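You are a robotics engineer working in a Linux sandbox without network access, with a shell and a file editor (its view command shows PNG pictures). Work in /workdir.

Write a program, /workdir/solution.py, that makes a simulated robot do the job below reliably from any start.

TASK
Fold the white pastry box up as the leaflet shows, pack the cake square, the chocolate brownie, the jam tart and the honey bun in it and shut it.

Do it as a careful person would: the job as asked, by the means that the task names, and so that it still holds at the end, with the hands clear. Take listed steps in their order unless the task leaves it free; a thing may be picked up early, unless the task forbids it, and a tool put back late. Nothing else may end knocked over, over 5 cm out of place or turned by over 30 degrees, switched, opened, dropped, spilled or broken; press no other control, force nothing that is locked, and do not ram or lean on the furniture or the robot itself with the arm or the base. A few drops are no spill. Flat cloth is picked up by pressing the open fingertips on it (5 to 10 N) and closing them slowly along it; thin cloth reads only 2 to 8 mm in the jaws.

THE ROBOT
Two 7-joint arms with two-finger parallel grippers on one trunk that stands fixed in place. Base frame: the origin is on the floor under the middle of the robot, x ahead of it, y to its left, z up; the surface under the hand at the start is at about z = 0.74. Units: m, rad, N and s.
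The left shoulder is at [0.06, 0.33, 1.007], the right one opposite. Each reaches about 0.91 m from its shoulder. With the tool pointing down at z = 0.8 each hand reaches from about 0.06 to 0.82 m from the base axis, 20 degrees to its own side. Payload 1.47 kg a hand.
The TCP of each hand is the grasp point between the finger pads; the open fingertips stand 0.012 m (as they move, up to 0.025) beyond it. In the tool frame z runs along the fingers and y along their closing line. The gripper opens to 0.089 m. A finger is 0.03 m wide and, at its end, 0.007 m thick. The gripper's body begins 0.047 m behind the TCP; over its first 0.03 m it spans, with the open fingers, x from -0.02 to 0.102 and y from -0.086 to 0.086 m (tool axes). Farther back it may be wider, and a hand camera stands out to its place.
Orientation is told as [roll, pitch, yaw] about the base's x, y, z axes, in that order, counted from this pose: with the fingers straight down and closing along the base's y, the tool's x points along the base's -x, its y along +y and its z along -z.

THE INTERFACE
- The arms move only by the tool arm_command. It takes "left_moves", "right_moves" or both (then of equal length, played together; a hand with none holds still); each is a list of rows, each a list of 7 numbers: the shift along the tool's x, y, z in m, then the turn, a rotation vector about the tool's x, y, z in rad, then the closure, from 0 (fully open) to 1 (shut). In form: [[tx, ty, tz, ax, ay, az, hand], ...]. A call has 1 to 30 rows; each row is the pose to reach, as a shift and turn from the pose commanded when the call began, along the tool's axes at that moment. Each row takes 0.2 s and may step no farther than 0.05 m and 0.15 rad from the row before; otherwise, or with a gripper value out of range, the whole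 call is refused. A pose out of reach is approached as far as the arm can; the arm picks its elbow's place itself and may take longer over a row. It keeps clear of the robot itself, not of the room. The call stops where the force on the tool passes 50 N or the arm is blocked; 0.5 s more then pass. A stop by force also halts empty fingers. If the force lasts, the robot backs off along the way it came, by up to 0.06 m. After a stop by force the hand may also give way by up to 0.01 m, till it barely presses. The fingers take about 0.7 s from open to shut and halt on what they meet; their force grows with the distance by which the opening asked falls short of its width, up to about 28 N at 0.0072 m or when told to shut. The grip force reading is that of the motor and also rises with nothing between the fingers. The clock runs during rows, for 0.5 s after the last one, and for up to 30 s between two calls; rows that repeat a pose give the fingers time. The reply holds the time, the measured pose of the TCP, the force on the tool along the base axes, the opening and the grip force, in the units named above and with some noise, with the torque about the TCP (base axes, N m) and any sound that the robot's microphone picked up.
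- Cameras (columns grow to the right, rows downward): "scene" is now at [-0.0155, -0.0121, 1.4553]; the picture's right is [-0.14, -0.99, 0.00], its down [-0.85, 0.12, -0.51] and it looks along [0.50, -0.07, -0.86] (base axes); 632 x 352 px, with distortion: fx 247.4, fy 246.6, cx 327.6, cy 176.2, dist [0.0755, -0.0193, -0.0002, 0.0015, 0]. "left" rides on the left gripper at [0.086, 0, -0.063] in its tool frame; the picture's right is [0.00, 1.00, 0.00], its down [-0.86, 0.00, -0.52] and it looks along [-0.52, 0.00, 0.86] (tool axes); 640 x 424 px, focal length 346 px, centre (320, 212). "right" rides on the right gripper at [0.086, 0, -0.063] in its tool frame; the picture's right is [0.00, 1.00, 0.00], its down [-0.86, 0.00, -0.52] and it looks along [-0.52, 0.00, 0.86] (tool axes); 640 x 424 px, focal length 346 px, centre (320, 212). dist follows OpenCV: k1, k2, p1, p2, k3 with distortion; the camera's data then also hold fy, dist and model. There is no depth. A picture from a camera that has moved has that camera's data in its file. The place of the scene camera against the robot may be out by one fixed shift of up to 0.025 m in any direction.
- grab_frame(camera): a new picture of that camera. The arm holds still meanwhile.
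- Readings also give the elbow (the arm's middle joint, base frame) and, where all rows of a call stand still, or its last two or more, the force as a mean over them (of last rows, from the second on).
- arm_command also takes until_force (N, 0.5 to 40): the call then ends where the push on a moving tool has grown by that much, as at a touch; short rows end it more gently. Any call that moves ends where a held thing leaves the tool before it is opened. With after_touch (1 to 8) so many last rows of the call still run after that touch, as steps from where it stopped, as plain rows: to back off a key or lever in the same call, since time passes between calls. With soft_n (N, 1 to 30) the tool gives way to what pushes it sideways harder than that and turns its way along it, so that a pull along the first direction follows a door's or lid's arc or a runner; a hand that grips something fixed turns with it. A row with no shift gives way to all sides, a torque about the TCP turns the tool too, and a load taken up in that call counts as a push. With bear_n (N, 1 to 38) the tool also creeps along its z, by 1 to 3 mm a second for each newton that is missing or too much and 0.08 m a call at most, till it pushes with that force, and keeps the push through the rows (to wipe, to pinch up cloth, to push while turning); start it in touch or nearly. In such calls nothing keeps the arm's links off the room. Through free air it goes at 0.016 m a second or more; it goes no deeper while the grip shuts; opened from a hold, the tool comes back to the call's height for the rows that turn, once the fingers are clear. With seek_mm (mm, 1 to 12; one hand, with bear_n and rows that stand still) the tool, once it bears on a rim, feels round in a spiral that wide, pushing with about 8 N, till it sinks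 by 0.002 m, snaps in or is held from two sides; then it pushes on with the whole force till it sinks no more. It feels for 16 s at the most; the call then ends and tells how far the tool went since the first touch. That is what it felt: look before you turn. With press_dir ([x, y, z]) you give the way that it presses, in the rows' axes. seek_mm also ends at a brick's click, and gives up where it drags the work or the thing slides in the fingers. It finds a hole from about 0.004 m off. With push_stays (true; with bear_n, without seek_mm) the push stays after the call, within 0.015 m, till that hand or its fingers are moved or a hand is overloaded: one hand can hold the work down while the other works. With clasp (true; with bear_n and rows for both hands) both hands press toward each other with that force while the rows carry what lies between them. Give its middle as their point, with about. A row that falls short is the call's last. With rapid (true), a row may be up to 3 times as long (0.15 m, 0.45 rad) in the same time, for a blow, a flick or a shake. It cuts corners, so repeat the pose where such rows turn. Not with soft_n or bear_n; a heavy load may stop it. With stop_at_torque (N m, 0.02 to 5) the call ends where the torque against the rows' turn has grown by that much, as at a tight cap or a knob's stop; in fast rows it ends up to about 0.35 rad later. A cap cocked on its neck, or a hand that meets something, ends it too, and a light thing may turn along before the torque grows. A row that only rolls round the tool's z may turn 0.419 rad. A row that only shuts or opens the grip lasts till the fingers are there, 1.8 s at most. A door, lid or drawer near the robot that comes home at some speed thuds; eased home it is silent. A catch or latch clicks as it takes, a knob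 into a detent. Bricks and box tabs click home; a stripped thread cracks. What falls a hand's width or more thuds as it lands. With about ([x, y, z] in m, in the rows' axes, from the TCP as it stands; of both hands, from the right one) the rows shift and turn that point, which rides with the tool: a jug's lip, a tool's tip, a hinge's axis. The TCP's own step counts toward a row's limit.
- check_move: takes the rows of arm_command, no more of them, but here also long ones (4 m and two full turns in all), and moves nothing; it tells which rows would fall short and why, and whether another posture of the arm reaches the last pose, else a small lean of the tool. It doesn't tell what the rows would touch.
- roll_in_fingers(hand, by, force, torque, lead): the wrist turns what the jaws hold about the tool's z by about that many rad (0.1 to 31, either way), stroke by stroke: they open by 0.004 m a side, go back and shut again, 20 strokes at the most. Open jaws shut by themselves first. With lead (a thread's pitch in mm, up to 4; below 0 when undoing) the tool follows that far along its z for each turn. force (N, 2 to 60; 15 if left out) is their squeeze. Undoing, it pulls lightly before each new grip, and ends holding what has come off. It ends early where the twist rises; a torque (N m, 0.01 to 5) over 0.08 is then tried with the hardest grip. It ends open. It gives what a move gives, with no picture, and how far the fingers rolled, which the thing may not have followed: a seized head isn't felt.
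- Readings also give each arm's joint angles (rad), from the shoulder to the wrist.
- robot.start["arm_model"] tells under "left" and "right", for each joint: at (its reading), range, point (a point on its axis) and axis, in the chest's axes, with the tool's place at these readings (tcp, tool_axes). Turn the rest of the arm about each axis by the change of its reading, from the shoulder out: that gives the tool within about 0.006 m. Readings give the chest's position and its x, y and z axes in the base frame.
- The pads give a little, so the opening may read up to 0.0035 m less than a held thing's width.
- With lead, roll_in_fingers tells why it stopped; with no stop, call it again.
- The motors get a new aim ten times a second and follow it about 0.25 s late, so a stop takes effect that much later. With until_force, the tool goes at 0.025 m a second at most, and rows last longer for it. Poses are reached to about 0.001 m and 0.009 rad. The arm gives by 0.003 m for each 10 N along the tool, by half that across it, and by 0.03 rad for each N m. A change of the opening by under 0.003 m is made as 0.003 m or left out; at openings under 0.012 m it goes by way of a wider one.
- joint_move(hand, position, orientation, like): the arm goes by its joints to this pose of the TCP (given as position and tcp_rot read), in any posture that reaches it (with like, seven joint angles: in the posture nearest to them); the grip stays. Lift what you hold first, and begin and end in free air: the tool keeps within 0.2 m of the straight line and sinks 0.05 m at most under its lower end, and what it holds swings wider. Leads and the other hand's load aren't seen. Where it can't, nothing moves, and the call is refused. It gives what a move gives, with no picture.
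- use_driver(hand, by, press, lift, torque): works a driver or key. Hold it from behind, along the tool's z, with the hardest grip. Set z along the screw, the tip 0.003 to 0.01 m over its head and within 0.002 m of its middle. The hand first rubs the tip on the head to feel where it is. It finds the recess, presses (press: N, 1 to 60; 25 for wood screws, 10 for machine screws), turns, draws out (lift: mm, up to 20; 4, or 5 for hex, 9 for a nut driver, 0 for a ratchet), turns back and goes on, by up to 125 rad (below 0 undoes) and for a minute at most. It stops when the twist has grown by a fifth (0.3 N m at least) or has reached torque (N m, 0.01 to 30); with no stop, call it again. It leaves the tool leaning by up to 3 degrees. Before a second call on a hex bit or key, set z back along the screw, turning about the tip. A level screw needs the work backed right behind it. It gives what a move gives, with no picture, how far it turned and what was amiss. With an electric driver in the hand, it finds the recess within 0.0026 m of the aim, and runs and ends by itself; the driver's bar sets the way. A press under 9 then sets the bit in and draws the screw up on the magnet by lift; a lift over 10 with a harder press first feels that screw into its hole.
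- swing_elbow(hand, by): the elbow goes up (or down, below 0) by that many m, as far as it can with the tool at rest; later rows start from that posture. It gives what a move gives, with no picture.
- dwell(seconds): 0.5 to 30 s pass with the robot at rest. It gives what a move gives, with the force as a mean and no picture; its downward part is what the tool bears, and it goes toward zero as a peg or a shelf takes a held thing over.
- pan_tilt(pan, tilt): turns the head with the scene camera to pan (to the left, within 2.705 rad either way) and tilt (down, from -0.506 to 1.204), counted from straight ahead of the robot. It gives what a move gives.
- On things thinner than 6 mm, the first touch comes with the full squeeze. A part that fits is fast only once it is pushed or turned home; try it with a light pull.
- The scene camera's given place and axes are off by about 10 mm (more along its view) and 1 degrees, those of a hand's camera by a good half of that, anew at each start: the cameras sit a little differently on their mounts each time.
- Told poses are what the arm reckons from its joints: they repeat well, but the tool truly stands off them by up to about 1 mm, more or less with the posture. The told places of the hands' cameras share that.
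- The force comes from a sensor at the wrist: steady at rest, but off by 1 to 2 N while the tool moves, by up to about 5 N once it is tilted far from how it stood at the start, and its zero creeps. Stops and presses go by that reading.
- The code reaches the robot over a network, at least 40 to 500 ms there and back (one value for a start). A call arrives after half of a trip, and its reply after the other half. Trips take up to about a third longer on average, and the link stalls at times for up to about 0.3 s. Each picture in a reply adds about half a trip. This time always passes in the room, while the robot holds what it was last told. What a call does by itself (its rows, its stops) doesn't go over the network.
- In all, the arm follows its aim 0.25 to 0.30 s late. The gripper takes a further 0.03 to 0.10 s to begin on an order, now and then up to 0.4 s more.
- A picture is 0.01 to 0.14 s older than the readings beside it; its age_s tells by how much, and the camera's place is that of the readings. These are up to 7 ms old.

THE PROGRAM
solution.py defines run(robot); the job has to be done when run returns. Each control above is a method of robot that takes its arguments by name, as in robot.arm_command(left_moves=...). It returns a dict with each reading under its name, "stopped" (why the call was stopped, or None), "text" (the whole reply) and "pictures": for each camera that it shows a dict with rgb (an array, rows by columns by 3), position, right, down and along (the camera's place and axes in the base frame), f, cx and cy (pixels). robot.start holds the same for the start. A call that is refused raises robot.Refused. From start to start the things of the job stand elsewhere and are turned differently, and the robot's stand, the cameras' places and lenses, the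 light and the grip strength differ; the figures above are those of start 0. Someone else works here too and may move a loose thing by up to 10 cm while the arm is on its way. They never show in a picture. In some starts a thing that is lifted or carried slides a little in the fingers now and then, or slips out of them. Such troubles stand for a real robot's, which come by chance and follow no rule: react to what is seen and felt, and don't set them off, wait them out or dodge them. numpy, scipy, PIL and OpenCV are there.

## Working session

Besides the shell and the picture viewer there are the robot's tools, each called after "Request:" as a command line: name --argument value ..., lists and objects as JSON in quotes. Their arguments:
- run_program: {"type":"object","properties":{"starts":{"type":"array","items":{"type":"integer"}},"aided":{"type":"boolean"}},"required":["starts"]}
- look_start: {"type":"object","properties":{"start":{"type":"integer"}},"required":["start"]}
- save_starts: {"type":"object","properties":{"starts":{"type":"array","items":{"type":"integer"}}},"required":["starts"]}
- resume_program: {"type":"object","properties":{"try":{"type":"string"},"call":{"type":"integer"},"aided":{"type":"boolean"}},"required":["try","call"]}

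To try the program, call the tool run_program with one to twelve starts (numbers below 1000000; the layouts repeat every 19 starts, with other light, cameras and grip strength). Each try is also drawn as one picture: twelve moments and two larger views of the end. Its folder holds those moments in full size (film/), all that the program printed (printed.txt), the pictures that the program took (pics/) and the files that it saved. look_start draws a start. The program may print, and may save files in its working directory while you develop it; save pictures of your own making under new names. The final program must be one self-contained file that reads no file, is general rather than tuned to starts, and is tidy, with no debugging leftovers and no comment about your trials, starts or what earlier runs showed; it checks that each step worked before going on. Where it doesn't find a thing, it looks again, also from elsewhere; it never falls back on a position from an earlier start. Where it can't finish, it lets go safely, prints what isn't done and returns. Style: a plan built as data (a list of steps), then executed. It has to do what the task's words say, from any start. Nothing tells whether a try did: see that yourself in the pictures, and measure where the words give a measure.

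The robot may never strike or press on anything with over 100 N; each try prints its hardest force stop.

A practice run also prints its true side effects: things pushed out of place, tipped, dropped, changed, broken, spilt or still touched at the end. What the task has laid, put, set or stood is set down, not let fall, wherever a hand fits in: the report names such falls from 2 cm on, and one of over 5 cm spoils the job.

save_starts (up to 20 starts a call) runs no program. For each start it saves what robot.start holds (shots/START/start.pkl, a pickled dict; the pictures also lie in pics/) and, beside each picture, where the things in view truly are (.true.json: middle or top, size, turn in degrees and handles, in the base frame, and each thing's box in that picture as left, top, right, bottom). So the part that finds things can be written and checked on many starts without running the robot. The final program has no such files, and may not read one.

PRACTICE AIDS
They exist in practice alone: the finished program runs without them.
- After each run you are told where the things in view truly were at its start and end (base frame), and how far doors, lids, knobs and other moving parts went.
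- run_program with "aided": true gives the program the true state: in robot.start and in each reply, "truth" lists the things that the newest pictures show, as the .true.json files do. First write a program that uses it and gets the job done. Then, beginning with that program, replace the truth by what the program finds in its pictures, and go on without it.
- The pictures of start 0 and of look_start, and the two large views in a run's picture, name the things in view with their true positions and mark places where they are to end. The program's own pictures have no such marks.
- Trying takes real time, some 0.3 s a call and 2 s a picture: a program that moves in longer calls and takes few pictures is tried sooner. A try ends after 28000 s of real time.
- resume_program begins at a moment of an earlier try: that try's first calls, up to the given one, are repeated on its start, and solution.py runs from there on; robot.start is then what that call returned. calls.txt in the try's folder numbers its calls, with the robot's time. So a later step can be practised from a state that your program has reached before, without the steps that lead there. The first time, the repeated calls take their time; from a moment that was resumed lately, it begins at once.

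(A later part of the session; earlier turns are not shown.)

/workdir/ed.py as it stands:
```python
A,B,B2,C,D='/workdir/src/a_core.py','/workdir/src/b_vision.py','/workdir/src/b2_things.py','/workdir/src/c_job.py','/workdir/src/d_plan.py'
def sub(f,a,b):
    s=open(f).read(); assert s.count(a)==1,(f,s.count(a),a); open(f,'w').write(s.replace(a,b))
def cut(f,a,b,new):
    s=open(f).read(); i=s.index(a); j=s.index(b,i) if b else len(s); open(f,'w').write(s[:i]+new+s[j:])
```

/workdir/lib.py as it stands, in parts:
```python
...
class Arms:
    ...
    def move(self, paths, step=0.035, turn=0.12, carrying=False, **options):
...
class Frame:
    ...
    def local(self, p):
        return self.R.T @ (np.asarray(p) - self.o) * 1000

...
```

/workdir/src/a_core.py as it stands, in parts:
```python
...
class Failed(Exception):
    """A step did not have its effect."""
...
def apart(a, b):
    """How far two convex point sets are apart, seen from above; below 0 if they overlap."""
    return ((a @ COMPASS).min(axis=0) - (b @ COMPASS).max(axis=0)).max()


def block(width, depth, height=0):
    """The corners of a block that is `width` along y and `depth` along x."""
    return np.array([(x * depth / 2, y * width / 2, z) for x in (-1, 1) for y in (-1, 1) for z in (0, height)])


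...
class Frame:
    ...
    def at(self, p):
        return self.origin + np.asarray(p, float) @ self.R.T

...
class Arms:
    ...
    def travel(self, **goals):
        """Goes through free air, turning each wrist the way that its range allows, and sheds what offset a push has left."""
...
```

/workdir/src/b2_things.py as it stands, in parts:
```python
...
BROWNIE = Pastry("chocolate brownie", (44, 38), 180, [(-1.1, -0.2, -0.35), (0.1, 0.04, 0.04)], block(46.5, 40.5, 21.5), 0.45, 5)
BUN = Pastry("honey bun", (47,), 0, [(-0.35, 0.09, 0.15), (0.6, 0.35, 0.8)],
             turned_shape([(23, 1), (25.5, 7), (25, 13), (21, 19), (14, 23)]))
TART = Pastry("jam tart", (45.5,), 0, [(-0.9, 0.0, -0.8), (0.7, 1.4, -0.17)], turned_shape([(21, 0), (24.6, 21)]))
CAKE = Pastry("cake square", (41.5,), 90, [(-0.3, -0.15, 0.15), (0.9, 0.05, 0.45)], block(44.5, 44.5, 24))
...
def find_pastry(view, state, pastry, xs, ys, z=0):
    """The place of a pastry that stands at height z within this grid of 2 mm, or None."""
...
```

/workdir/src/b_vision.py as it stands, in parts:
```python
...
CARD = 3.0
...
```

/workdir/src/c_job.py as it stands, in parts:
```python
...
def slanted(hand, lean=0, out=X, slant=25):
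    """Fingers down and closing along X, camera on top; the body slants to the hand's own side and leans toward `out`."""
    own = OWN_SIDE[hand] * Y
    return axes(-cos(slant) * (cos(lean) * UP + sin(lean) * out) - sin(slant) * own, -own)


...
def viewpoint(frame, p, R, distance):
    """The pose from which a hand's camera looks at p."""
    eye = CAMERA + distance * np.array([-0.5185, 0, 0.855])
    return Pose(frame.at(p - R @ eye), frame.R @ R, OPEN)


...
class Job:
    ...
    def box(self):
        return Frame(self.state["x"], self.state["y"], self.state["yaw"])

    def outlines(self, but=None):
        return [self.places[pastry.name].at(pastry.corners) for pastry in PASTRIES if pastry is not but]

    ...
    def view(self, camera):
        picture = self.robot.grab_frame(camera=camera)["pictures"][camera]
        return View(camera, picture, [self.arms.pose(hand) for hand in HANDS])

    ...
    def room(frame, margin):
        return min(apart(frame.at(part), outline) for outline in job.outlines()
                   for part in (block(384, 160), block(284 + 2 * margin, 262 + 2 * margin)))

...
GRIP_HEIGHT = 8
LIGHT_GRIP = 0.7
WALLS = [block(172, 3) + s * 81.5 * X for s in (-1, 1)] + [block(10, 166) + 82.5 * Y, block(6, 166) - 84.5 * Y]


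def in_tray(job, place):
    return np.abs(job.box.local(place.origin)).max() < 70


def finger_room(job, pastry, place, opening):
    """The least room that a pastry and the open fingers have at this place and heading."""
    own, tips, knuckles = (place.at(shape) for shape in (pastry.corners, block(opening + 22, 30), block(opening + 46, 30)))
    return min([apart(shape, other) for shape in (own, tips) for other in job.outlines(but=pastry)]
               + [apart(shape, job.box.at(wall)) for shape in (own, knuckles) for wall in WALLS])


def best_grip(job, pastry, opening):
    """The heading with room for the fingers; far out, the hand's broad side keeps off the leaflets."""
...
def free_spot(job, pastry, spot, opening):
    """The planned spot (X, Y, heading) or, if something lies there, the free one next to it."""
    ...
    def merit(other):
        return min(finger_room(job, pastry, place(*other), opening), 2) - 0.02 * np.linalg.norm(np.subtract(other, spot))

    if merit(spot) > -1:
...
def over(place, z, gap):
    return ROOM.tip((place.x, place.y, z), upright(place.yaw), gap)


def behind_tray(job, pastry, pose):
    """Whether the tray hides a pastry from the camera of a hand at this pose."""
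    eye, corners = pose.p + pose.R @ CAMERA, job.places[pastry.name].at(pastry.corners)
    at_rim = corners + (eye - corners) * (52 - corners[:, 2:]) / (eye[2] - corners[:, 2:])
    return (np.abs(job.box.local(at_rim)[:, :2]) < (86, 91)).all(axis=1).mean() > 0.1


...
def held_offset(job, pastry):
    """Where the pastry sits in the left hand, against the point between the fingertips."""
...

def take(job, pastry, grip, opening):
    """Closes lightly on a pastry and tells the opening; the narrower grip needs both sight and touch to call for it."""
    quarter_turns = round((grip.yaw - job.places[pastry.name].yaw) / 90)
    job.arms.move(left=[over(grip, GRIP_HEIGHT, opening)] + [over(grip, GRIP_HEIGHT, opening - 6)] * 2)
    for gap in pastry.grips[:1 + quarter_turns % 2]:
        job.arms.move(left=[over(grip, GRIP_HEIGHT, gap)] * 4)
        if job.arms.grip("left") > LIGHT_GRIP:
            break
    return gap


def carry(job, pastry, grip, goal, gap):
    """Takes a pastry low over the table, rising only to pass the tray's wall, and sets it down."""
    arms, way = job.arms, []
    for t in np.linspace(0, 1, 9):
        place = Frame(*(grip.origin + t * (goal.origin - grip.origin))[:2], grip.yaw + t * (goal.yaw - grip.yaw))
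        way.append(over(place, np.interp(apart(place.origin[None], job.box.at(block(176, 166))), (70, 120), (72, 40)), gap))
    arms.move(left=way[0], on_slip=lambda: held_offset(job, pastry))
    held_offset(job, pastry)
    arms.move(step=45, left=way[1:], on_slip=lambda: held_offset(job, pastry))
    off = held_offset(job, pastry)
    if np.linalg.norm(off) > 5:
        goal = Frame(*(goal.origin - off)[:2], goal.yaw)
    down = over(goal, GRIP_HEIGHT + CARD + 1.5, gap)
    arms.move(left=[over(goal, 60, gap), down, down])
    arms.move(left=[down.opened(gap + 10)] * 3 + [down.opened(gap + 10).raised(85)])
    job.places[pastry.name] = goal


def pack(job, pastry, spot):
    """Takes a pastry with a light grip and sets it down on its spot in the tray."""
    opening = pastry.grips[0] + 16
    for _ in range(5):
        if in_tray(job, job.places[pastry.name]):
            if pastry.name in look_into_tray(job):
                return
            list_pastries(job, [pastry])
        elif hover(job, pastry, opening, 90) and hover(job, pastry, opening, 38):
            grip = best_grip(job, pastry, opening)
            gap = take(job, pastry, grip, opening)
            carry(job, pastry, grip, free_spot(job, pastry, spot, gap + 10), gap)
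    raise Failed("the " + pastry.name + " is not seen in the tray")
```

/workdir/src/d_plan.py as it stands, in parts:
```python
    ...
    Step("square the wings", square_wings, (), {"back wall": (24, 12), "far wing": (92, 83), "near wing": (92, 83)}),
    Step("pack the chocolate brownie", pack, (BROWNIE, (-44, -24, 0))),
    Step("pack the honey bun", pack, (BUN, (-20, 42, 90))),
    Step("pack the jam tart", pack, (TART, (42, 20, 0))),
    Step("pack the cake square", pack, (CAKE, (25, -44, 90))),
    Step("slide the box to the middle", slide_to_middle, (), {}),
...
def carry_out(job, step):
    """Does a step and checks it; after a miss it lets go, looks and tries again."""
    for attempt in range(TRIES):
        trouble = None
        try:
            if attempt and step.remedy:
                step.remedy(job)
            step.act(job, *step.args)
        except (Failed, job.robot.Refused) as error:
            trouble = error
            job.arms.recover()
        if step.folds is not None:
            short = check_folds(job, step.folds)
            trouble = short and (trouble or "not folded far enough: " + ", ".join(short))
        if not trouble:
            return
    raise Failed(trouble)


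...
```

```bash
cd /workdir && cp -r src src_v3 && cat > e_.py <<'E'
from ed import *
sub(C,'''def finger_room(job, pastry, place, opening):
    """The least room that a pastry and the open fingers have at this place and heading."""
    own, tips, knuckles = (place.at(shape) for shape in (pastry.corners, block(opening + 22, 30), block(opening + 46, 30)))
    return min([apart(shape, other) for shape in (own, tips) for other in job.outlines(but=pastry)]
               + [apart(shape, job.box.at(wall)) for shape in (own, knuckles) for wall in WALLS])
''','''def room(job, pastry, low, high):
    """The least room between a low shape and the other pastries, and between a high one and the tray's walls."""
    return min([apart(low, other) for other in job.outlines(but=pastry)] + [apart(high, job.box.at(wall)) for wall in WALLS])


def finger_room(job, pastry, place, opening):
    return room(job, pastry, place.at(block(opening + 22, 30)), place.at(block(opening + 46, 30)))
''')
sub(C,'''        return min(finger_room(job, pastry, place(*other), opening), 2) - 0.02 * np.linalg.norm(np.subtract(other, spot))
''','''        own = place(*other).at(pastry.corners)
        return (min(room(job, pastry, own, own), finger_room(job, pastry, place(*other), opening), 2)
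                - 0.02 * np.linalg.norm(np.subtract(other, spot)))
''')
sub(C,'''def take(job, pastry, grip, opening):
''','''def take(job, pastry, grip, opening, z):
''')
sub(C,'''    job.arms.move(left=[over(grip, GRIP_HEIGHT, opening)] + [over(grip, GRIP_HEIGHT, opening - 6)] * 2)
    for gap in pastry.grips[:1 + quarter_turns % 2]:
        job.arms.move(left=[over(grip, GRIP_HEIGHT, gap)] * 4)
''','''    job.arms.move(left=[over(grip, z, opening)] + [over(grip, z, opening - 6)] * 2)
    for gap in pastry.grips[:1 + quarter_turns % 2]:
        job.arms.move(left=[over(grip, z, gap)] * 4)
''')
sub(C,'''    arms.move(left=[over(goal, 60, gap), down, down])
''','''    arms.move(left=[over(goal, 60, gap), down, down], on_slip=lambda: held_offset(job, pastry))
''')
sub(C,'''            gap = take(job, pastry, grip, opening)
            carry(job, pastry, grip, free_spot(job, pastry, spot, gap + 10), gap)
    raise Failed("the " + pastry.name + " is not seen in the tray")
''','''            gap = take(job, pastry, grip, opening, GRIP_HEIGHT)
            carry(job, pastry, grip, free_spot(job, pastry, spot, gap + 10), gap)
    raise Failed("the " + pastry.name + " is not seen in the tray")


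def find_fallen(job, pastry):
    """Looks for a pastry on the tray's floor, on another pastry or on the rim: two pictures agree at its true height."""
    views, span, best = [], np.arange(-130, 131, 2), (7, None, None)
    for x in (-80, 40):
        job.arms.travel(left=viewpoint(job.box, (x, 60, 0), slanted("left"), 330))
        views.append(job.view("left"))
    for z in (CARD, CARD + 22, RIM):
        a, b = (find_pastry(view, job.state, pastry, job.box.x + span, job.box.y + span, z) for view in views)
        if a and b and np.linalg.norm(a.origin - b.origin) < best[0]:
            best = (np.linalg.norm(a.origin - b.origin), Frame((a.x + b.x) / 2, (a.y + b.y) / 2, b.yaw), z)
    return best[1:]


def pick_up_fallen(job, pastry, spot):
    """Sets a pastry that has slipped out over the tray down on its spot, unless it lies inside with no room for the fingers."""
    place, z = find_fallen(job, pastry)
    if not place:
        return
    job.places[pastry.name], opening = place, pastry.grips[0] + 12
    grip = best_grip(job, pastry, opening)
    if z > CARD or in_tray(job, place) and finger_room(job, pastry, grip, opening) > -3:
        job.arms.travel(left=over(grip, 100, opening))
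        gap = take(job, pastry, grip, opening, z + GRIP_HEIGHT)
        carry(job, pastry, grip, free_spot(job, pastry, spot, gap + 10), gap)
''')
sub(C,'''LIGHT_GRIP = 0.7
''','''LIGHT_GRIP = 0.7
RIM = 52
''')
sub(C,"(52 - corners[:, 2:])","(RIM - corners[:, 2:])")
sub(D,"step.remedy(job)","step.remedy(job, *step.args)")
for p in ("(BROWNIE, (-44, -24, 0))","(BUN, (-20, 42, 90))","(TART, (42, 20, 0))","(CAKE, (25, -44, 90))"):
    sub(D,p+")",p+", remedy=pick_up_fallen)")
E
python e_.py; grep -n "room" src/c_job.py; sed -n 586,656p src/c_job.py; ls runs/07[4-9]*/jobs.pkl runs/08*/jobs.pkl 2>/dev/null
```

```text
163:    def room(frame, margin):
169:        on_the_way = min(room(way_to(job.box, goal, t), 0) for t in np.linspace(0.2, 1, 9))
170:        return min(room(goal, 15), on_the_way + 5, 16) - 0.01 * abs(y - liked), goal
571:    room_to_lean = np.interp(box.x, (345, 390), (3, 12))
582:        arms.move(step=20, right=[at_wing(end, angle, 0, higher, min(lean, room_to_lean)) for angle, higher, lean
590:    """Draws the packed box to where both hands have room for the lid."""
665:def room(job, pastry, low, high):
666:    """The least room between a low shape and the other pastries, and between a high one and the tray's walls."""
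670:def finger_room(job, pastry, place, opening):
671:    return room(job, pastry, place.at(block(opening + 22, 30)), place.at(block(opening + 46, 30)))
675:    """The heading with room for the fingers; far out, the hand's broad side keeps off the leaflets."""
680:    return max(grips, key=lambda grip: min(finger_room(job, pastry, grip, opening), 6) - 0.03 * abs(grip.yaw - liked))
690:        return (min(room(job, pastry, own, own), finger_room(job, pastry, place(*other), opening), 2)
816:    """Sets a pastry that has slipped out over the tray down on its spot, unless it lies inside with no room for the fingers."""
822:    if z > CARD or in_tray(job, place) and finger_room(job, pastry, grip, opening) > -3:
    arms.take_up("left")


def slide_to_middle(job):
    """Draws the packed box to where both hands have room for the lid."""
    box, arms, place = job.box, job.arms, Frame(max(lid_x(job, 0), 370), 0, 0)
    arms.travel(left=wall_grip(box, 100, 24, 24))
    arms.move(left=[wall_grip(box, 33, 24, 24)] + [wall_grip(box, 33)] * 3)
    check_pinch(job, "left", "the front wall")
    job.state.update(x=place.x, y=place.y, yaw=place.yaw)
    arms.move(step=30, left=[wall_grip(place, 33.5)] * 3)
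    arms.move(left=[wall_grip(place, 33, 24, 24)] * 3 + [wall_grip(place, 100, 24, 24)])


def shut_lid(job):
    """The right hand lifts the lid and cradles its hinge between open fingers; the left tucks the flap in."""
    box, arms = job.box, job.arms

    def front(y, z, lean=55):
        return box.tip((0, y, z), crosswise(lean))

    def under_lid(angle, lean, off=0):
        p = BACK_HINGE + 212 * spoke(180 - angle) - 25 * spoke(90 + lean) - (18 + off) * spoke(lean)
        return box.tip(p, crosswise(-lean, -X))

    def on_lid(angle, r, lean, gap):
        return box.tip(BACK_HINGE + r * spoke(180 - angle) + 5 * spoke(270 - angle), crosswise(-lean, -X), gap, pad=Y)

    def cradle(off, z, lean):
        return box.tip((0, -88 - off, z), crosswise(-lean, -X), 85, pad=-Y)

    def lid_at(slope, lean):
        rise = (85 * cos(lean) - CARD / 2) * sin(slope) / cos(slope) + CARD / 2 / cos(slope)
        return cradle(0, LID_HINGE[2] + rise - 85 * sin(lean), lean)

    def lower(what, most, **moves):
        arms.move(**moves)
        if arms.load("right") - unloaded > most:
            raise Failed(what + " does not go in")

    wall = job.state["back wall"]
    lift = [under_lid(angle, lean) for angle, lean in ((40, 30), (55, 38), (70, 45)) if angle > wall]
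    arms.travel(left=front(105, 130), right=under_lid(wall - 6, 25, 25).raised(110))
    arms.move(left=[front(105, 38), front(92, 38), front(92, 38)])
    arms.move(step=25, right=[under_lid(wall - 6, 25, 25), under_lid(wall, 25)] + lift
              + [on_lid(82, 185, 52, 20), on_lid(89, 165, 58, 50)] + [cradle(43, 42, 62)] * 2)
    unloaded = arms.load("right")
    arms.move(step=15, right=[cradle(20, 42, 62)] + [cradle(0, 42, 62)] * 2)
    lower("a wing", 12, step=15, right=[cradle(0, 36, 55), cradle(0, 30, 48)] + [lid_at(28, 41)] * 2)
    arms.move(left=[front(120, 45), front(125, 84)])
    lower("a wing", 12, right=[lid_at(19, 33)] * 3)
    arms.move(step=10, left=[front(100, 84), front(85, 83), front(75, 82), front(70, 82), front(70, 82)])
    lower("the flap", 13, step=6, left=[front(72, 74), front(75, 64), front(75, 64)], right=[lid_at(14, 30)] + [lid_at(7.5, 25.5)] * 2)
    arms.move(step=20, left=[front(105, 68), front(115, 125)])
    lower("the flap", 13, step=6, right=[lid_at(4, 24)] + [lid_at(1, 22)] * 2)
    arms.move(step=20, left=[front(62, z, 25) for z in (115, 70, 60, 55, 52, 52, 52)])
    arms.move(left=arms.aim["left"].raised(90), right=arms.aim["right"].shifted(box.R @ (0, -30, 100)))
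    job.state.update({"back wall": 88.0, "lid": 92.0, "flap": 86.0})
    measure_lid(job)
    if job.state["back wall"] + job.state["lid"] < 172 or look_into_tray(job):
        raise Failed("the lid does not stay shut")


def measure_lid(job):
    job.measure(("back wall", "lid"))


# ------------------------------------------------------------------------------------ packing

GRIP_HEIGHT = 8
LIGHT_GRIP = 0.7
runs/074_start20/jobs.pkl
runs/074_start23/jobs.pkl
runs/074_start24/jobs.pkl
runs/074_start25/jobs.pkl
runs/074_start30/jobs.pkl
runs/074_start33/jobs.pkl
runs/074_start34/jobs.pkl
runs/074_start36/jobs.pkl
runs/075_start36/jobs.pkl
```

```bash
cd /workdir && sed -i 's/^def room(job, pastry, low, high)/def least_room(job, pastry, low, high)/; s/return room(job, pastry/return least_room(job, pastry/; s/min(room(job, pastry, own, own)/min(least_room(job, pastry, own, own)/' src/c_job.py && cat > src/x_drop.py <<'E'

DROPS = {'chocolate brownie': [(-35, 30)], 'honey bun': [(-10, 87)], 'jam tart': [(38, 68)], 'cake square': [(38, 15)]}
_carry = carry
def carry(job, pastry, grip, goal, gap):
    if DROPS.get(pastry.name):
        x, y = DROPS[pastry.name].pop(0); at = Frame(*job.box.at((x, y, 0))[:2], goal.yaw + 0.25 * (grip.yaw - goal.yaw))
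        z = 63 if 80 < y < 92 else 72
        job.arms.move(left=[over(grip, 72, gap), over(at, 72, gap), over(at, z, gap), over(at, z, gap)])
        job.arms.move(left=[over(at, z, gap + 8)] * 4)
        t = TRUTH[pastry.name]; log('  DROPPED', pastry.name, job.box.local(np.array(t['centre']) * 1000 - TABLE), 'tilt', t.get('tilt'), 'yaw', t.get('yaw'))
        raise Failed('dropped')
    _carry(job, pastry, grip, goal, gap)
_ff = find_fallen
def find_fallen(job, pastry):
    SPY.tag = 'fallen' + pastry.name; place, z = _ff(job, pastry); t = TRUTH[pastry.name]
    log('  FALLEN', place and (job.box.local(place.origin), place.yaw), z, 'true', job.box.local(np.array(t['centre']) * 1000 - TABLE), 'tilt', t.get('tilt'), 'yaw', t.get('yaw'))
    return place, z
E
./mk dev from=074_start20:15 to=18 cheat=0 exp=x_drop.py
```

```text
resume 074_start20 call 196
```

Request:
resume_program --try "074_start20" --call 196 --aided true

```text
start 20: the program ran to its end; ended at 620 s after 93 calls; force stops 0; side effects: bake brownie was dropped, not set down; bake bun was dropped, not set down; chocolate brownie was let fall 5 cm into its place; honey bun was let fall 5 cm into its place; picture: runs/087_start20/film.png
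truly, at the start (base frame, m): white pastry box middle [0.439, -0.166, 0.741], turned 164.0 degrees; cake square middle [0.362, 0.241, 0.752], turned 145.0 degrees; white pastry box inside top [0.439, -0.167, 0.743], turned 164.0 degrees; chocolate brownie middle [0.438, 0.163, 0.751], turned -160.0 degrees; jam tart middle [0.544, 0.113, 0.75], turned -88.0 degrees; honey bun middle [0.319, 0.035, 0.752], turned 121.0 degrees; white pastry box front wall middle [0.47, -0.059, 0.741], turned to -0.0 degrees (shut 90.0, open 0.0); white pastry box wall top middle [0.478, -0.032, 0.741], turned to -0.0 degrees (shut 90.0, open 0.0); white pastry box right side middle [0.337, -0.136, 0.741], turned to 0.0 degrees (shut 90.0, open 0.0); white pastry box left side middle [0.541, -0.195, 0.741], turned to 0.0 degrees (shut 90.0, open 0.0); white pastry box right front ear middle [0.369, -0.028, 0.741], turned to -0.0 degrees (shut 90.0, open 0.0); white pastry box inner wall middle [0.486, -0.006, 0.741], turned to 0.0 degrees (shut 90.0, open 0.0); white pastry box left front ear middle [0.572, -0.087, 0.741], turned to -0.0 degrees (shut 90.0, open 0.0); white pastry box back wall middle [0.408, -0.273, 0.741], turned to -0.0 degrees (shut 90.0, open 0.0); white pastry box right back ear middle [0.307, -0.243, 0.741], turned to 0.0 degrees (shut 90.0, open 0.0); white pastry box left back ear middle [0.51, -0.302, 0.741], turned to 0.0 degrees (shut 90.0, open 0.0)
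truly, at the end (base frame, m): white pastry box middle [0.423, -0.161, 0.741], turned -180.0 degrees; cake square middle [0.362, 0.241, 0.752], turned 145.0 degrees; white pastry box inside top [0.423, -0.163, 0.743], turned -180.0 degrees; chocolate brownie middle [0.388, -0.128, 0.754], turned 117.0 degrees; jam tart middle [0.544, 0.113, 0.75], turned -88.0 degrees; white pastry box lid flap middle [0.423, -0.443, 0.846], turned to 64.7 degrees (shut 90.0, open 0.0); white pastry box right lid wing middle [0.347, -0.363, 0.812], turned to 92.4 degrees (shut 90.0, open 0.0); white pastry box lid middle [0.423, -0.368, 0.794], turned to -0.3 degrees (shut 90.0, open 0.0); white pastry box left lid wing middle [0.499, -0.363, 0.812], turned to 92.1 degrees (shut 90.0, open 0.0); folded yellow t-shirt middle [0.41, 0.401, 0.77], turned -89.0 degrees; folded pink t-shirt middle [0.416, 0.406, 0.75], turned -91.0 degrees; white pastry box wall top middle [0.423, -0.078, 0.79], turned to 91.3 degrees (shut 90.0, open 0.0); white pastry box front wall middle [0.423, -0.074, 0.766], turned to 89.4 degrees (shut 90.0, open 0.0); white pastry box back wall middle [0.423, -0.27, 0.751], turned to 23.7 degrees (shut 90.0, open 0.0); white pastry box right back ear middle [0.369, -0.244, 0.765], turned to 91.4 degrees (shut 90.0, open 0.0); white pastry box left back ear middle [0.477, -0.244, 0.766], turned to 90.5 degrees (shut 90.0, open 0.0)
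truly, parts that move: white pastry box front wall turns from 90 (shut) to 0 (open) degrees: -0 at the start, -0 to 92.1 on the way, 89.4 at the end; white pastry box wall top turns from 90 (shut) to 0 (open) degrees: -0 at the start, -0 to 98.4 on the way, 91.3 at the end; white pastry box right side turns from 90 (shut) to 0 (open) degrees: 0 at the start, 0 to 137.4 on the way, 91.1 at the end; white pastry box left side turns from 90 (shut) to 0 (open) degrees: 0 at the start, 0 to 140.1 on the way, 90.3 at the end; white pastry box right front ear turns from 90 (shut) to 0 (open) degrees: -0 at the start, -3.8 to 172 on the way, 89.6 at the end; white pastry box inner wall turns from 90 (shut) to 0 (open) degrees: 0 at the start, 0 to 110.3 on the way, 87.8 at the end; white pastry box left front ear turns from 90 (shut) to 0 (open) degrees: -0 at the start, -11.5 to 172 on the way, 89.6 at the end; white pastry box back wall turns from 90 (shut) to 0 (open) degrees: -0 at the start, -0.4 to 91.3 on the way, 23.7 at the end
Could not pack the honey bun: dev. Not done: pack the honey bun; pack the jam tart; pack the cake square; slide the box to the middle; shut the lid
```

```bash
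cd /workdir && grep -v "list_pastrie\|hover\|let_go\|find_fallen" runs/087_start20/log.txt | sed 's/ R\[[^ ]* / /' | cut -c1-200 | head -60; cat t17.py; ls runs/087_start20/pics | grep png | head -20 | tr '\n' ' '
```

```text
== 15 pack the chocolate brownie after call 196 t=471.2
   offset left [-2.2 -1.1 -0.9]
   201 take:3 L[17,322,8]F[0,0,1]g54/0  d[0,-3]+0 
   202 take:5 L[16,322,8]F[0,0,1]g44/1.3  d[0,-3]+0 
   203 carry:4 L[-33,32,72]F[0,0,0]g44/1.0 fbe=90 nbe=91 bw=24 d[0,-3]+0 
   204 carry:5 L[-33,32,72]F[0,0,0]g52/0  d[0,-3]+0 
  DROPPED chocolate brownie [-34.7  30.1  14. ] tilt 0 yaw 117.0
  !! dropped
  FALLEN (array([-34.9,  29.8,   0. ]), 26) 3.0 true [-34.7  30.1  14. ] tilt 0 yaw 117.0
   210 look_into_tr:2 L[-1,35,224]F[0,0,0]g89/0  d[0,-3]+0 
  tray {'wnie': (array([-35.,  32.]), array([-34.,  32.]))}
== 16 pack the honey bun after call 211 t=502.9
   216 take:3 L[-103,194,8]F[0,0,0]g57/0  d[1,-1]+0 
   217 take:5 L[-103,194,7]F[0,0,0]g47/1.5  d[1,-1]+0 
   218 carry:4 L[-9,87,63]F[0,0,0]g47/1.3  d[1,-1]+0 
   219 carry:5 L[-10,87,63]F[0,0,0]g55/0  d[1,-1]+0 
  DROPPED honey bun [ 18.3 178.4   8. ] tilt 180 yaw -161.0
  !! dropped
  FALLEN None None true [ 17.4 176.4 -14. ] tilt 180 yaw -161.0
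   offset left [-1.4 -0.1 -1.5]
  !! not in sight: honey bun
  FALLEN None None true [ 17.4 176.4 -14. ] tilt 180 yaw -161.0
  !! not in sight: honey bun
  FALLEN None None true [ 17.4 176.4 -14. ] tilt 180 yaw -161.0
  !! not in sight: honey bun
  !! not in sight: honey bun
FAILED Failed(Failed('not in sight: honey bun')) 
  !! dev
== end 289 fs=90 ns=91 ffe=90 nfe=90 fbe=90 nbe=91 fw=89 wt=91 iw=88 bw=24 fw=92 nw=92 flap=65 x=423 y=-161 yaw=0
# t17.py RUN call... : sheet of the views taken in these calls -> v/a.png
import sys,glob,pickle,cv2,numpy as np
d=glob.glob(f'/workdir/runs/{sys.argv[1]}*')[0]; want=list(map(int,sys.argv[2:])); L=[]
with open(d+'/views.pkl','rb') as f:
    while True:
        try: o=pickle.load(f)
        except EOFError: break
        if o['n'] in want:
            im=cv2.imdecode(o['pic']['rgb'],1)[...,::-1].copy(); im=cv2.resize(im,(480,318)); cv2.putText(im,str(o['n']),(5,20),0,0.7,(0,255,255),2); L.append(im)
            print(o['n'],{k:(np.round(np.array(v['centre'])*1000).tolist(),v.get('tilt')) for k,v in o['truth'].items() if k in('honey bun','jam tart','cake square','chocolate brownie')})
while len(L)%2 and len(L)>1: L.append(L[0]*0)
cv2.imwrite('v/a.png',np.vstack([np.hstack(L[i:i+2]) for i in range(0,len(L),2)]))
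240_right.png 242_left.png 244_left.png 251_left.png 254_left.png 256_left.png 258_left.png 260_left.png 268_left.png 270_left.png 272_left.png 275_left.png 277_left.png 279_left.png 281_left.png 283_left.png 285_left.png 288_left.png 290_left.png 292_left.png 
```

```bash
cd /workdir && python t17.py 087_start20 207 209 222 224 226 228; grep -n "finger\|knuck" sim.py | head
```

```text
207 {'cake square': ([362.0, 241.0, 752.0], 0), 'chocolate brownie': ([388.0, -128.0, 754.0], 0), 'jam tart': ([544.0, 113.0, 750.0], 0), 'honey bun': ([319.0, 35.0, 752.0], 0)}
209 {'cake square': ([362.0, 241.0, 752.0], 0), 'chocolate brownie': ([388.0, -128.0, 754.0], 0), 'jam tart': ([544.0, 113.0, 750.0], 0), 'honey bun': ([319.0, 35.0, 752.0], 0)}
222 {'cake square': ([362.0, 241.0, 752.0], 0), 'chocolate brownie': ([388.0, -128.0, 754.0], 0), 'jam tart': ([544.0, 113.0, 750.0], 0), 'honey bun': ([440.0, 16.0, 726.0], 180)}
224 {'cake square': ([362.0, 241.0, 752.0], 0), 'chocolate brownie': ([388.0, -128.0, 754.0], 0), 'jam tart': ([544.0, 113.0, 750.0], 0), 'honey bun': ([440.0, 16.0, 726.0], 180)}
226 {'cake square': ([362.0, 241.0, 752.0], 0), 'chocolate brownie': ([388.0, -128.0, 754.0], 0), 'jam tart': ([544.0, 113.0, 750.0], 0), 'honey bun': ([440.0, 16.0, 726.0], 180)}
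38:        if step.act is pack: leaf=leaf2; pl=job.places[step.args[0].name]; g=best_grip(job,step.args[0],60); out.append(f'[{g.yaw:.0f} r{finger_room(job,step.args[0],g,step.args[0].grips[0]+16):.0f} s{finger_room(job,step.args[0],free_spot(job,*step.args,step.args[0].grips[0]+10),step.args[0].grips[0]+10):.0f}]') if os.environ.get('P') else 0
```

View /workdir/v/a.png

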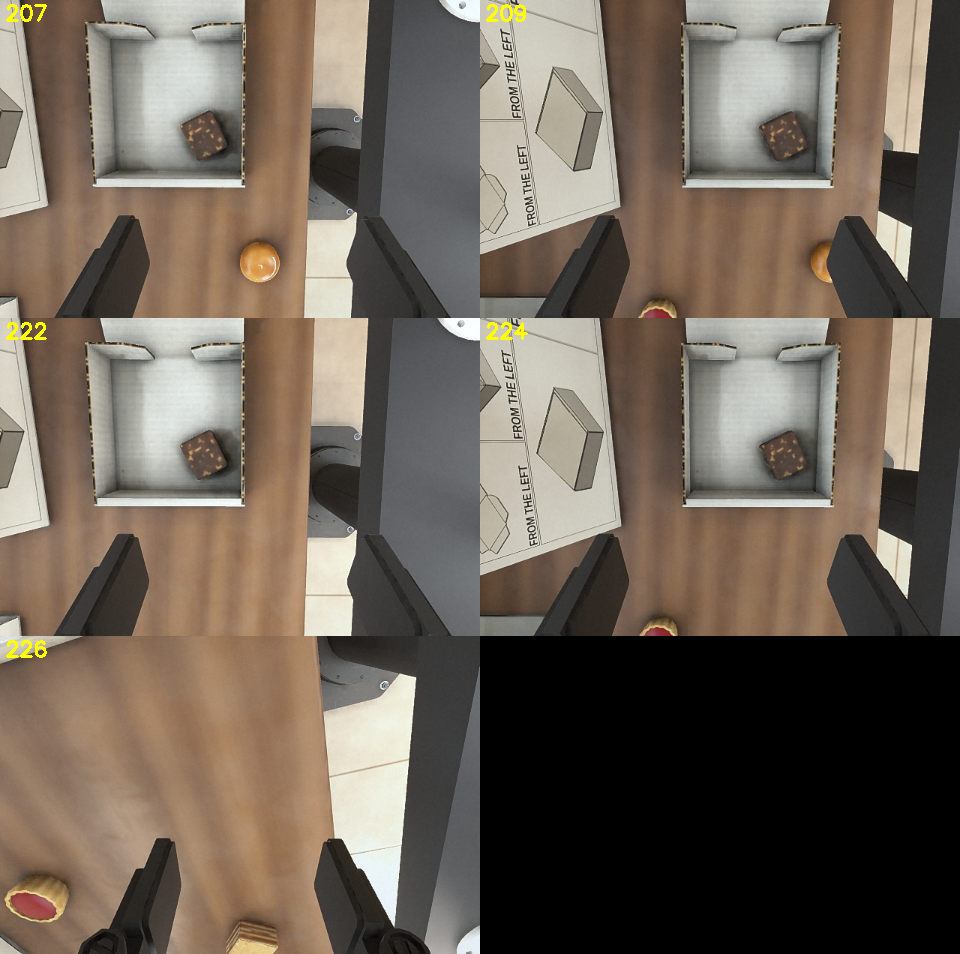

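```bash
cd /workdir && cat > fp.py <<'E'
import cv2,numpy as np
im=cv2.imread('runs/085_start131/pics/284_left.png'); gap=63
reach=np.sqrt(55**2-(35.5-(88.9-gap)/2)**2)-29.8
out=[]
for x in (15,):
    ys=np.arange(-5,45,0.125); hs=np.arange(70,-5,-0.125)
    Yg,H=np.meshgrid(ys,hs); P=np.stack([np.full_like(Yg,x)-86,Yg+gap/2,reach-H+63],-1)
    r=np.array([0,1,0]);d=np.array([-0.855,0,-0.5185]);a=np.array([-0.5185,0,0.855])
    u=320+346.5*(P@r)/(P@a); v=212+346.5*(P@d)/(P@a)
    o=cv2.remap(im,u.astype('f'),v.astype('f'),1); o=(255*(o/255)**0.55).astype('uint8')
    for k in range(0,70,10):
        cv2.line(o,(0,(70-k)*8),(400,(70-k)*8),(0,255,0),1); cv2.putText(o,str(k),(2,(70-k)*8-2),0,0.5,(0,255,255),1)
    for k in range(0,45,10): cv2.line(o,((k+5)*8,0),((k+5)*8,600),(0,255,0),1)
    out.append(o)
cv2.imwrite('v/a.png',np.hstack(out))
E
python fp.py
```

```text
(no output)
```

View /workdir/v/a.png

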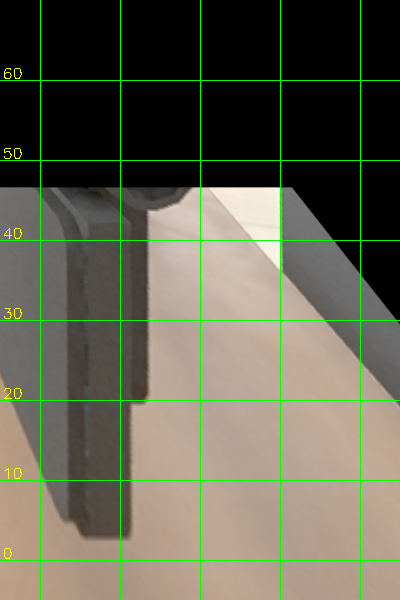

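```bash
cd /workdir && sed -i 's/block(opening + 46, 30)/block(opening + 38, 30)/' src/c_job.py && sed -i "s/^DROPS = .*/DROPS = {'chocolate brownie': [(-35, 30)], 'honey bun': [(-12, 55)], 'jam tart': [(30, 84)], 'cake square': [(38, 15)]}/" src/x_drop.py && ./mk dev from=074_start20:15 to=18 cheat=0 exp=x_drop.py
```

```text
resume 074_start20 call 196
```

Request:
resume_program --try "074_start20" --call 196 --aided true

```text
start 20: the program ran to its end; ended at 751 s after 152 calls; force stops 0; side effects: bake square was dropped, not set down; cake square was let fall 5 cm into its place; picture: runs/088_start20/film.png
truly, at the start (base frame, m): white pastry box middle [0.439, -0.166, 0.741], turned 164.0 degrees; cake square middle [0.362, 0.241, 0.752], turned 145.0 degrees; white pastry box inside top [0.439, -0.167, 0.743], turned 164.0 degrees; chocolate brownie middle [0.438, 0.163, 0.751], turned -160.0 degrees; jam tart middle [0.544, 0.113, 0.75], turned -88.0 degrees; honey bun middle [0.319, 0.035, 0.752], turned 121.0 degrees; white pastry box front wall middle [0.47, -0.059, 0.741], turned to -0.0 degrees (shut 90.0, open 0.0); white pastry box wall top middle [0.478, -0.032, 0.741], turned to -0.0 degrees (shut 90.0, open 0.0); white pastry box right side middle [0.337, -0.136, 0.741], turned to 0.0 degrees (shut 90.0, open 0.0); white pastry box left side middle [0.541, -0.195, 0.741], turned to 0.0 degrees (shut 90.0, open 0.0); white pastry box right front ear middle [0.369, -0.028, 0.741], turned to -0.0 degrees (shut 90.0, open 0.0); white pastry box inner wall middle [0.486, -0.006, 0.741], turned to 0.0 degrees (shut 90.0, open 0.0); white pastry box left front ear middle [0.572, -0.087, 0.741], turned to -0.0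 degrees (shut 90.0, open 0.0); white pastry box back wall middle [0.408, -0.273, 0.741], turned to -0.0 degrees (shut 90.0, open 0.0); white pastry box right back ear middle [0.307, -0.243, 0.741], turned to 0.0 degrees (shut 90.0, open 0.0); white pastry box left back ear middle [0.51, -0.302, 0.741], turned to 0.0 degrees (shut 90.0, open 0.0)
truly, at the end (base frame, m): white pastry box middle [0.423, -0.161, 0.741], turned -180.0 degrees; cake square middle [0.418, -0.188, 0.765], turned 95.0 degrees; white pastry box inside top [0.423, -0.162, 0.743], turned -180.0 degrees; chocolate brownie middle [0.378, -0.181, 0.754], turned 89.0 degrees; jam tart middle [0.465, -0.14, 0.753], turned 161.0 degrees; honey bun middle [0.4, -0.116, 0.755], turned 135.0 degrees; white pastry box lid flap middle [0.423, -0.443, 0.846], turned to 64.7 degrees (shut 90.0, open 0.0); white pastry box right lid wing middle [0.347, -0.363, 0.812], turned to 92.4 degrees (shut 90.0, open 0.0); white pastry box lid middle [0.423, -0.367, 0.793], turned to -0.6 degrees (shut 90.0, open 0.0); white pastry box left lid wing middle [0.499, -0.362, 0.812], turned to 92.1 degrees (shut 90.0, open 0.0); folded yellow t-shirt middle [0.41, 0.401, 0.77], turned -89.0 degrees; folded pink t-shirt middle [0.416, 0.406, 0.75], turned -91.0 degrees; white pastry box wall top middle [0.423, -0.077, 0.79], turned to 91.3 degrees (shut 90.0, open 0.0); white pastry box front wall middle [0.423, -0.074, 0.766], turned to 89.4 degrees (shut 90.0, open 0.0); white pastry box back wall middle [0.423, -0.27, 0.751], turned to 23.8 degrees (shut 90.0, open 0.0); white pastry box right back ear middle [0.369, -0.243, 0.765], turned to 91.4 degrees (shut 90.0, open 0.0)
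truly, parts that move: white pastry box front wall turns from 90 (shut) to 0 (open) degrees: -0 at the start, -0 to 89.4 on the way, 89.4 at the end; white pastry box wall top turns from 90 (shut) to 0 (open) degrees: -0 at the start, -0 to 91.3 on the way, 91.3 at the end; white pastry box right side turns from 90 (shut) to 0 (open) degrees: 0 at the start, 0 to 91.1 on the way, 91 at the end; white pastry box left side turns from 90 (shut) to 0 (open) degrees: 0 at the start, 0 to 90.3 on the way, 90.3 at the end; white pastry box right front ear turns from 90 (shut) to 0 (open) degrees: -0 at the start, -0 to 89.6 on the way, 89.6 at the end; white pastry box inner wall turns from 90 (shut) to 0 (open) degrees: 0 at the start, 0 to 87.8 on the way, 87.8 at the end; white pastry box left front ear turns from 90 (shut) to 0 (open) degrees: -0 at the start, -0 to 89.6 on the way, 89.6 at the end; white pastry box back wall turns from 90 (shut) to 0 (open) degrees: -0 at the start, -0 to 23.8 on the way, 23.8 at the end
Could not pack the cake square: dev. Not done: pack the cake square; slide the box to the middle; shut the lid
```

```bash
cd /workdir && grep -v "list_pastrie\|hover\|let_go\|find_fallen\|look_into\|offset\|carry:[45] " runs/088_start20/log.txt | sed 's/ R\[[^ ]* / /' | cut -c1-200 | head -70
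```

```text
== 15 pack the chocolate brownie after call 196 t=471.2
   201 take:3 L[15,320,8]F[0,0,0]g54/0  d[0,-3]+0 
   202 take:5 L[15,320,8]F[0,0,0]g44/1.6  d[0,-3]+0 
  DROPPED chocolate brownie [-33.7  30.1  14. ] tilt 0 yaw 117.0
  !! dropped
  FALLEN (array([-34.2,  30.1,   0. ]), 27) 3.0 true [-33.7  30.1  14. ] tilt 0 yaw 117.0
   210 pick_up_fall:8 L[-34,29,100]F[0,0,1]g56/0  d[0,-3]+0 
   211 take:3 L[-34,30,10]F[0,0,0]g50/0  d[0,-3]+0 
   212 take:5 L[-34,29,11]F[0,0,0]g44/1.4  d[0,-3]+0 
   213 carry:6 L[-34,30,72]F[0,0,0]g44/1.5  d[0,-3]+0 
  held [0.9 0.6] true [0.7 0.2 3.4] F 1.5
   215 carry:8 L[-44,-24,71]F[0,0,0]g44/1.7  d[0,-3]+0 
  held [0.9 0.9] true [0.3 0.3 3.7] F 1.7
   217 carry:13 L[-43,-25,13]F[-1,1,2]g45/2.0  d[0,-3]+0 stopped in row 4 (left hand): the held thing left the tool; the commanded pose is now the measured one
  held [0. 0.] true [ 0.8 -0.3  1. ] F 2.0
   219 carry:13 L[-44,-23,13]F[0,0,0]g44/1.7  d[0,-3]+0 
   220 carry:14 L[-44,-24,98]F[0,0,0]g54/0  d[0,-3]+0 
  tray {'wnie': (array([-44., -21.]), array([-43., -21.]))}
== 16 pack the honey bun after call 222 t=522.4
   227 take:3 L[-103,195,8]F[0,0,0]g57/0  d[1,0]+0 
   228 take:5 L[-103,195,7]F[0,0,0]g47/1.5  d[1,0]+0 
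  DROPPED honey bun [-14.5  51.7  15. ] tilt 0 yaw 134.0
  !! dropped
  FALLEN (array([-14.9,  50.7,   0. ]), 0) 3.0 true [-14.5  51.7  15. ] tilt 0 yaw 134.0
   236 pick_up_fall:8 L[-15,51,101]F[0,0,0]g59/0  d[1,0]+0 
   237 take:3 L[-16,51,11]F[0,0,0]g53/0  d[1,0]+0 
   238 take:5 L[-16,51,11]F[0,0,0]g48/1.3  d[1,0]+0 
   239 carry:6 L[-16,51,72]F[0,0,0]g48/0.9  d[1,0]+0 
  held [0.  0.6] true [ 0.1 -0.3  5.3] F 0.9
   241 carry:8 L[-21,42,73]F[0,0,0]g48/0.9  d[1,0]+0 
  held [-0.3  0.3] true [0.3 0.2 4.5] F 0.9
   243 carry:13 L[-20,43,13]F[0,0,0]g48/1.3  d[1,0]+0 
   244 carry:14 L[-20,42,100]F[0,0,0]g58/0  d[1,0]+0 
  tray {' bun': (array([-21.,  43.]), array([-20.,  43.])), 'wnie': (array([-44., -20.]), array([-43., -20.]))}
== 17 pack the jam tart after call 246 t=563.2
   251 take:3 L[119,274,9]F[0,0,0]g55/0  d[1,0]+0 
   252 take:5 L[119,274,8]F[0,0,0]g46/1.4  d[1,0]+0 
  DROPPED jam tart [30.5 84.1 62. ] tilt 1 yaw -109.0
  !! dropped
  FALLEN (array([30.7, 84.7,  0. ]), 0) 52 true [30.5 84.1 62. ] tilt 1 yaw -109.0
   260 pick_up_fall:8 L[32,85,100]F[0,0,0]g57/0  d[1,0]+0 
   261 take:3 L[32,85,60]F[0,0,0]g51/0  d[1,0]+0 
   262 take:5 L[32,85,60]F[0,0,1]g46/1.6  d[1,0]+0 
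   263 carry:6 L[31,85,72]F[0,0,0]g46/1.3  d[1,0]+0 
  held [-0.3 -0.9] true [ 0.2 -0.6  1.7] F 1.3
   265 carry:8 L[43,20,72]F[0,0,0]g46/1.6  d[1,0]+0 
  held [-1.2  1.2] true [-0.3  0.7  1.8] F 1.6
   267 carry:13 L[43,21,12]F[0,0,0]g46/1.8  d[1,0]+0 
   268 carry:14 L[43,21,100]F[0,0,0]g56/0  d[1,0]+0 
  tray {' bun': (array([-20.,  44.]), array([-20.,  43.])), 'wnie': (array([-44., -19.]), array([-43., -20.])), 'tart': (array([42., 21.]), array([43., 22.]))}
== 18 pack the cake square after call 270 t=605.0
   275 take:3 L[-61,402,9]F[0,0,0]g52/0  d[1,1]+0 
   276 take:5 L[-61,402,9]F[0,0,0]g42/1.3  d[1,1]+0 
  DROPPED cake square [ -3.9 -26.5  25. ] tilt 90 yaw 95.0
  !! dropped
  FALLEN None None true [ -3.9 -26.5  25. ] tilt 90 yaw 95.0
  !! not in sight: cake square
  FALLEN None None true [ -3.9 -26.5  25. ] tilt 90 yaw 95.0
  !! not in sight: cake square
  FALLEN None None true [ -3.9 -26.5  25. ] tilt 90 yaw 95.0
  !! not in sight: cake square
  !! not in sight: cake square
FAILED Failed(Failed('not in sight: cake square')) 
  !! dev
== end 348 fs=90 ns=91 ffe=90 nfe=90 fbe=90 nbe=91 fw=89 wt=91 iw=88 bw=24 fw=92 nw=92 flap=65 x=423 y=-161 yaw=0
```

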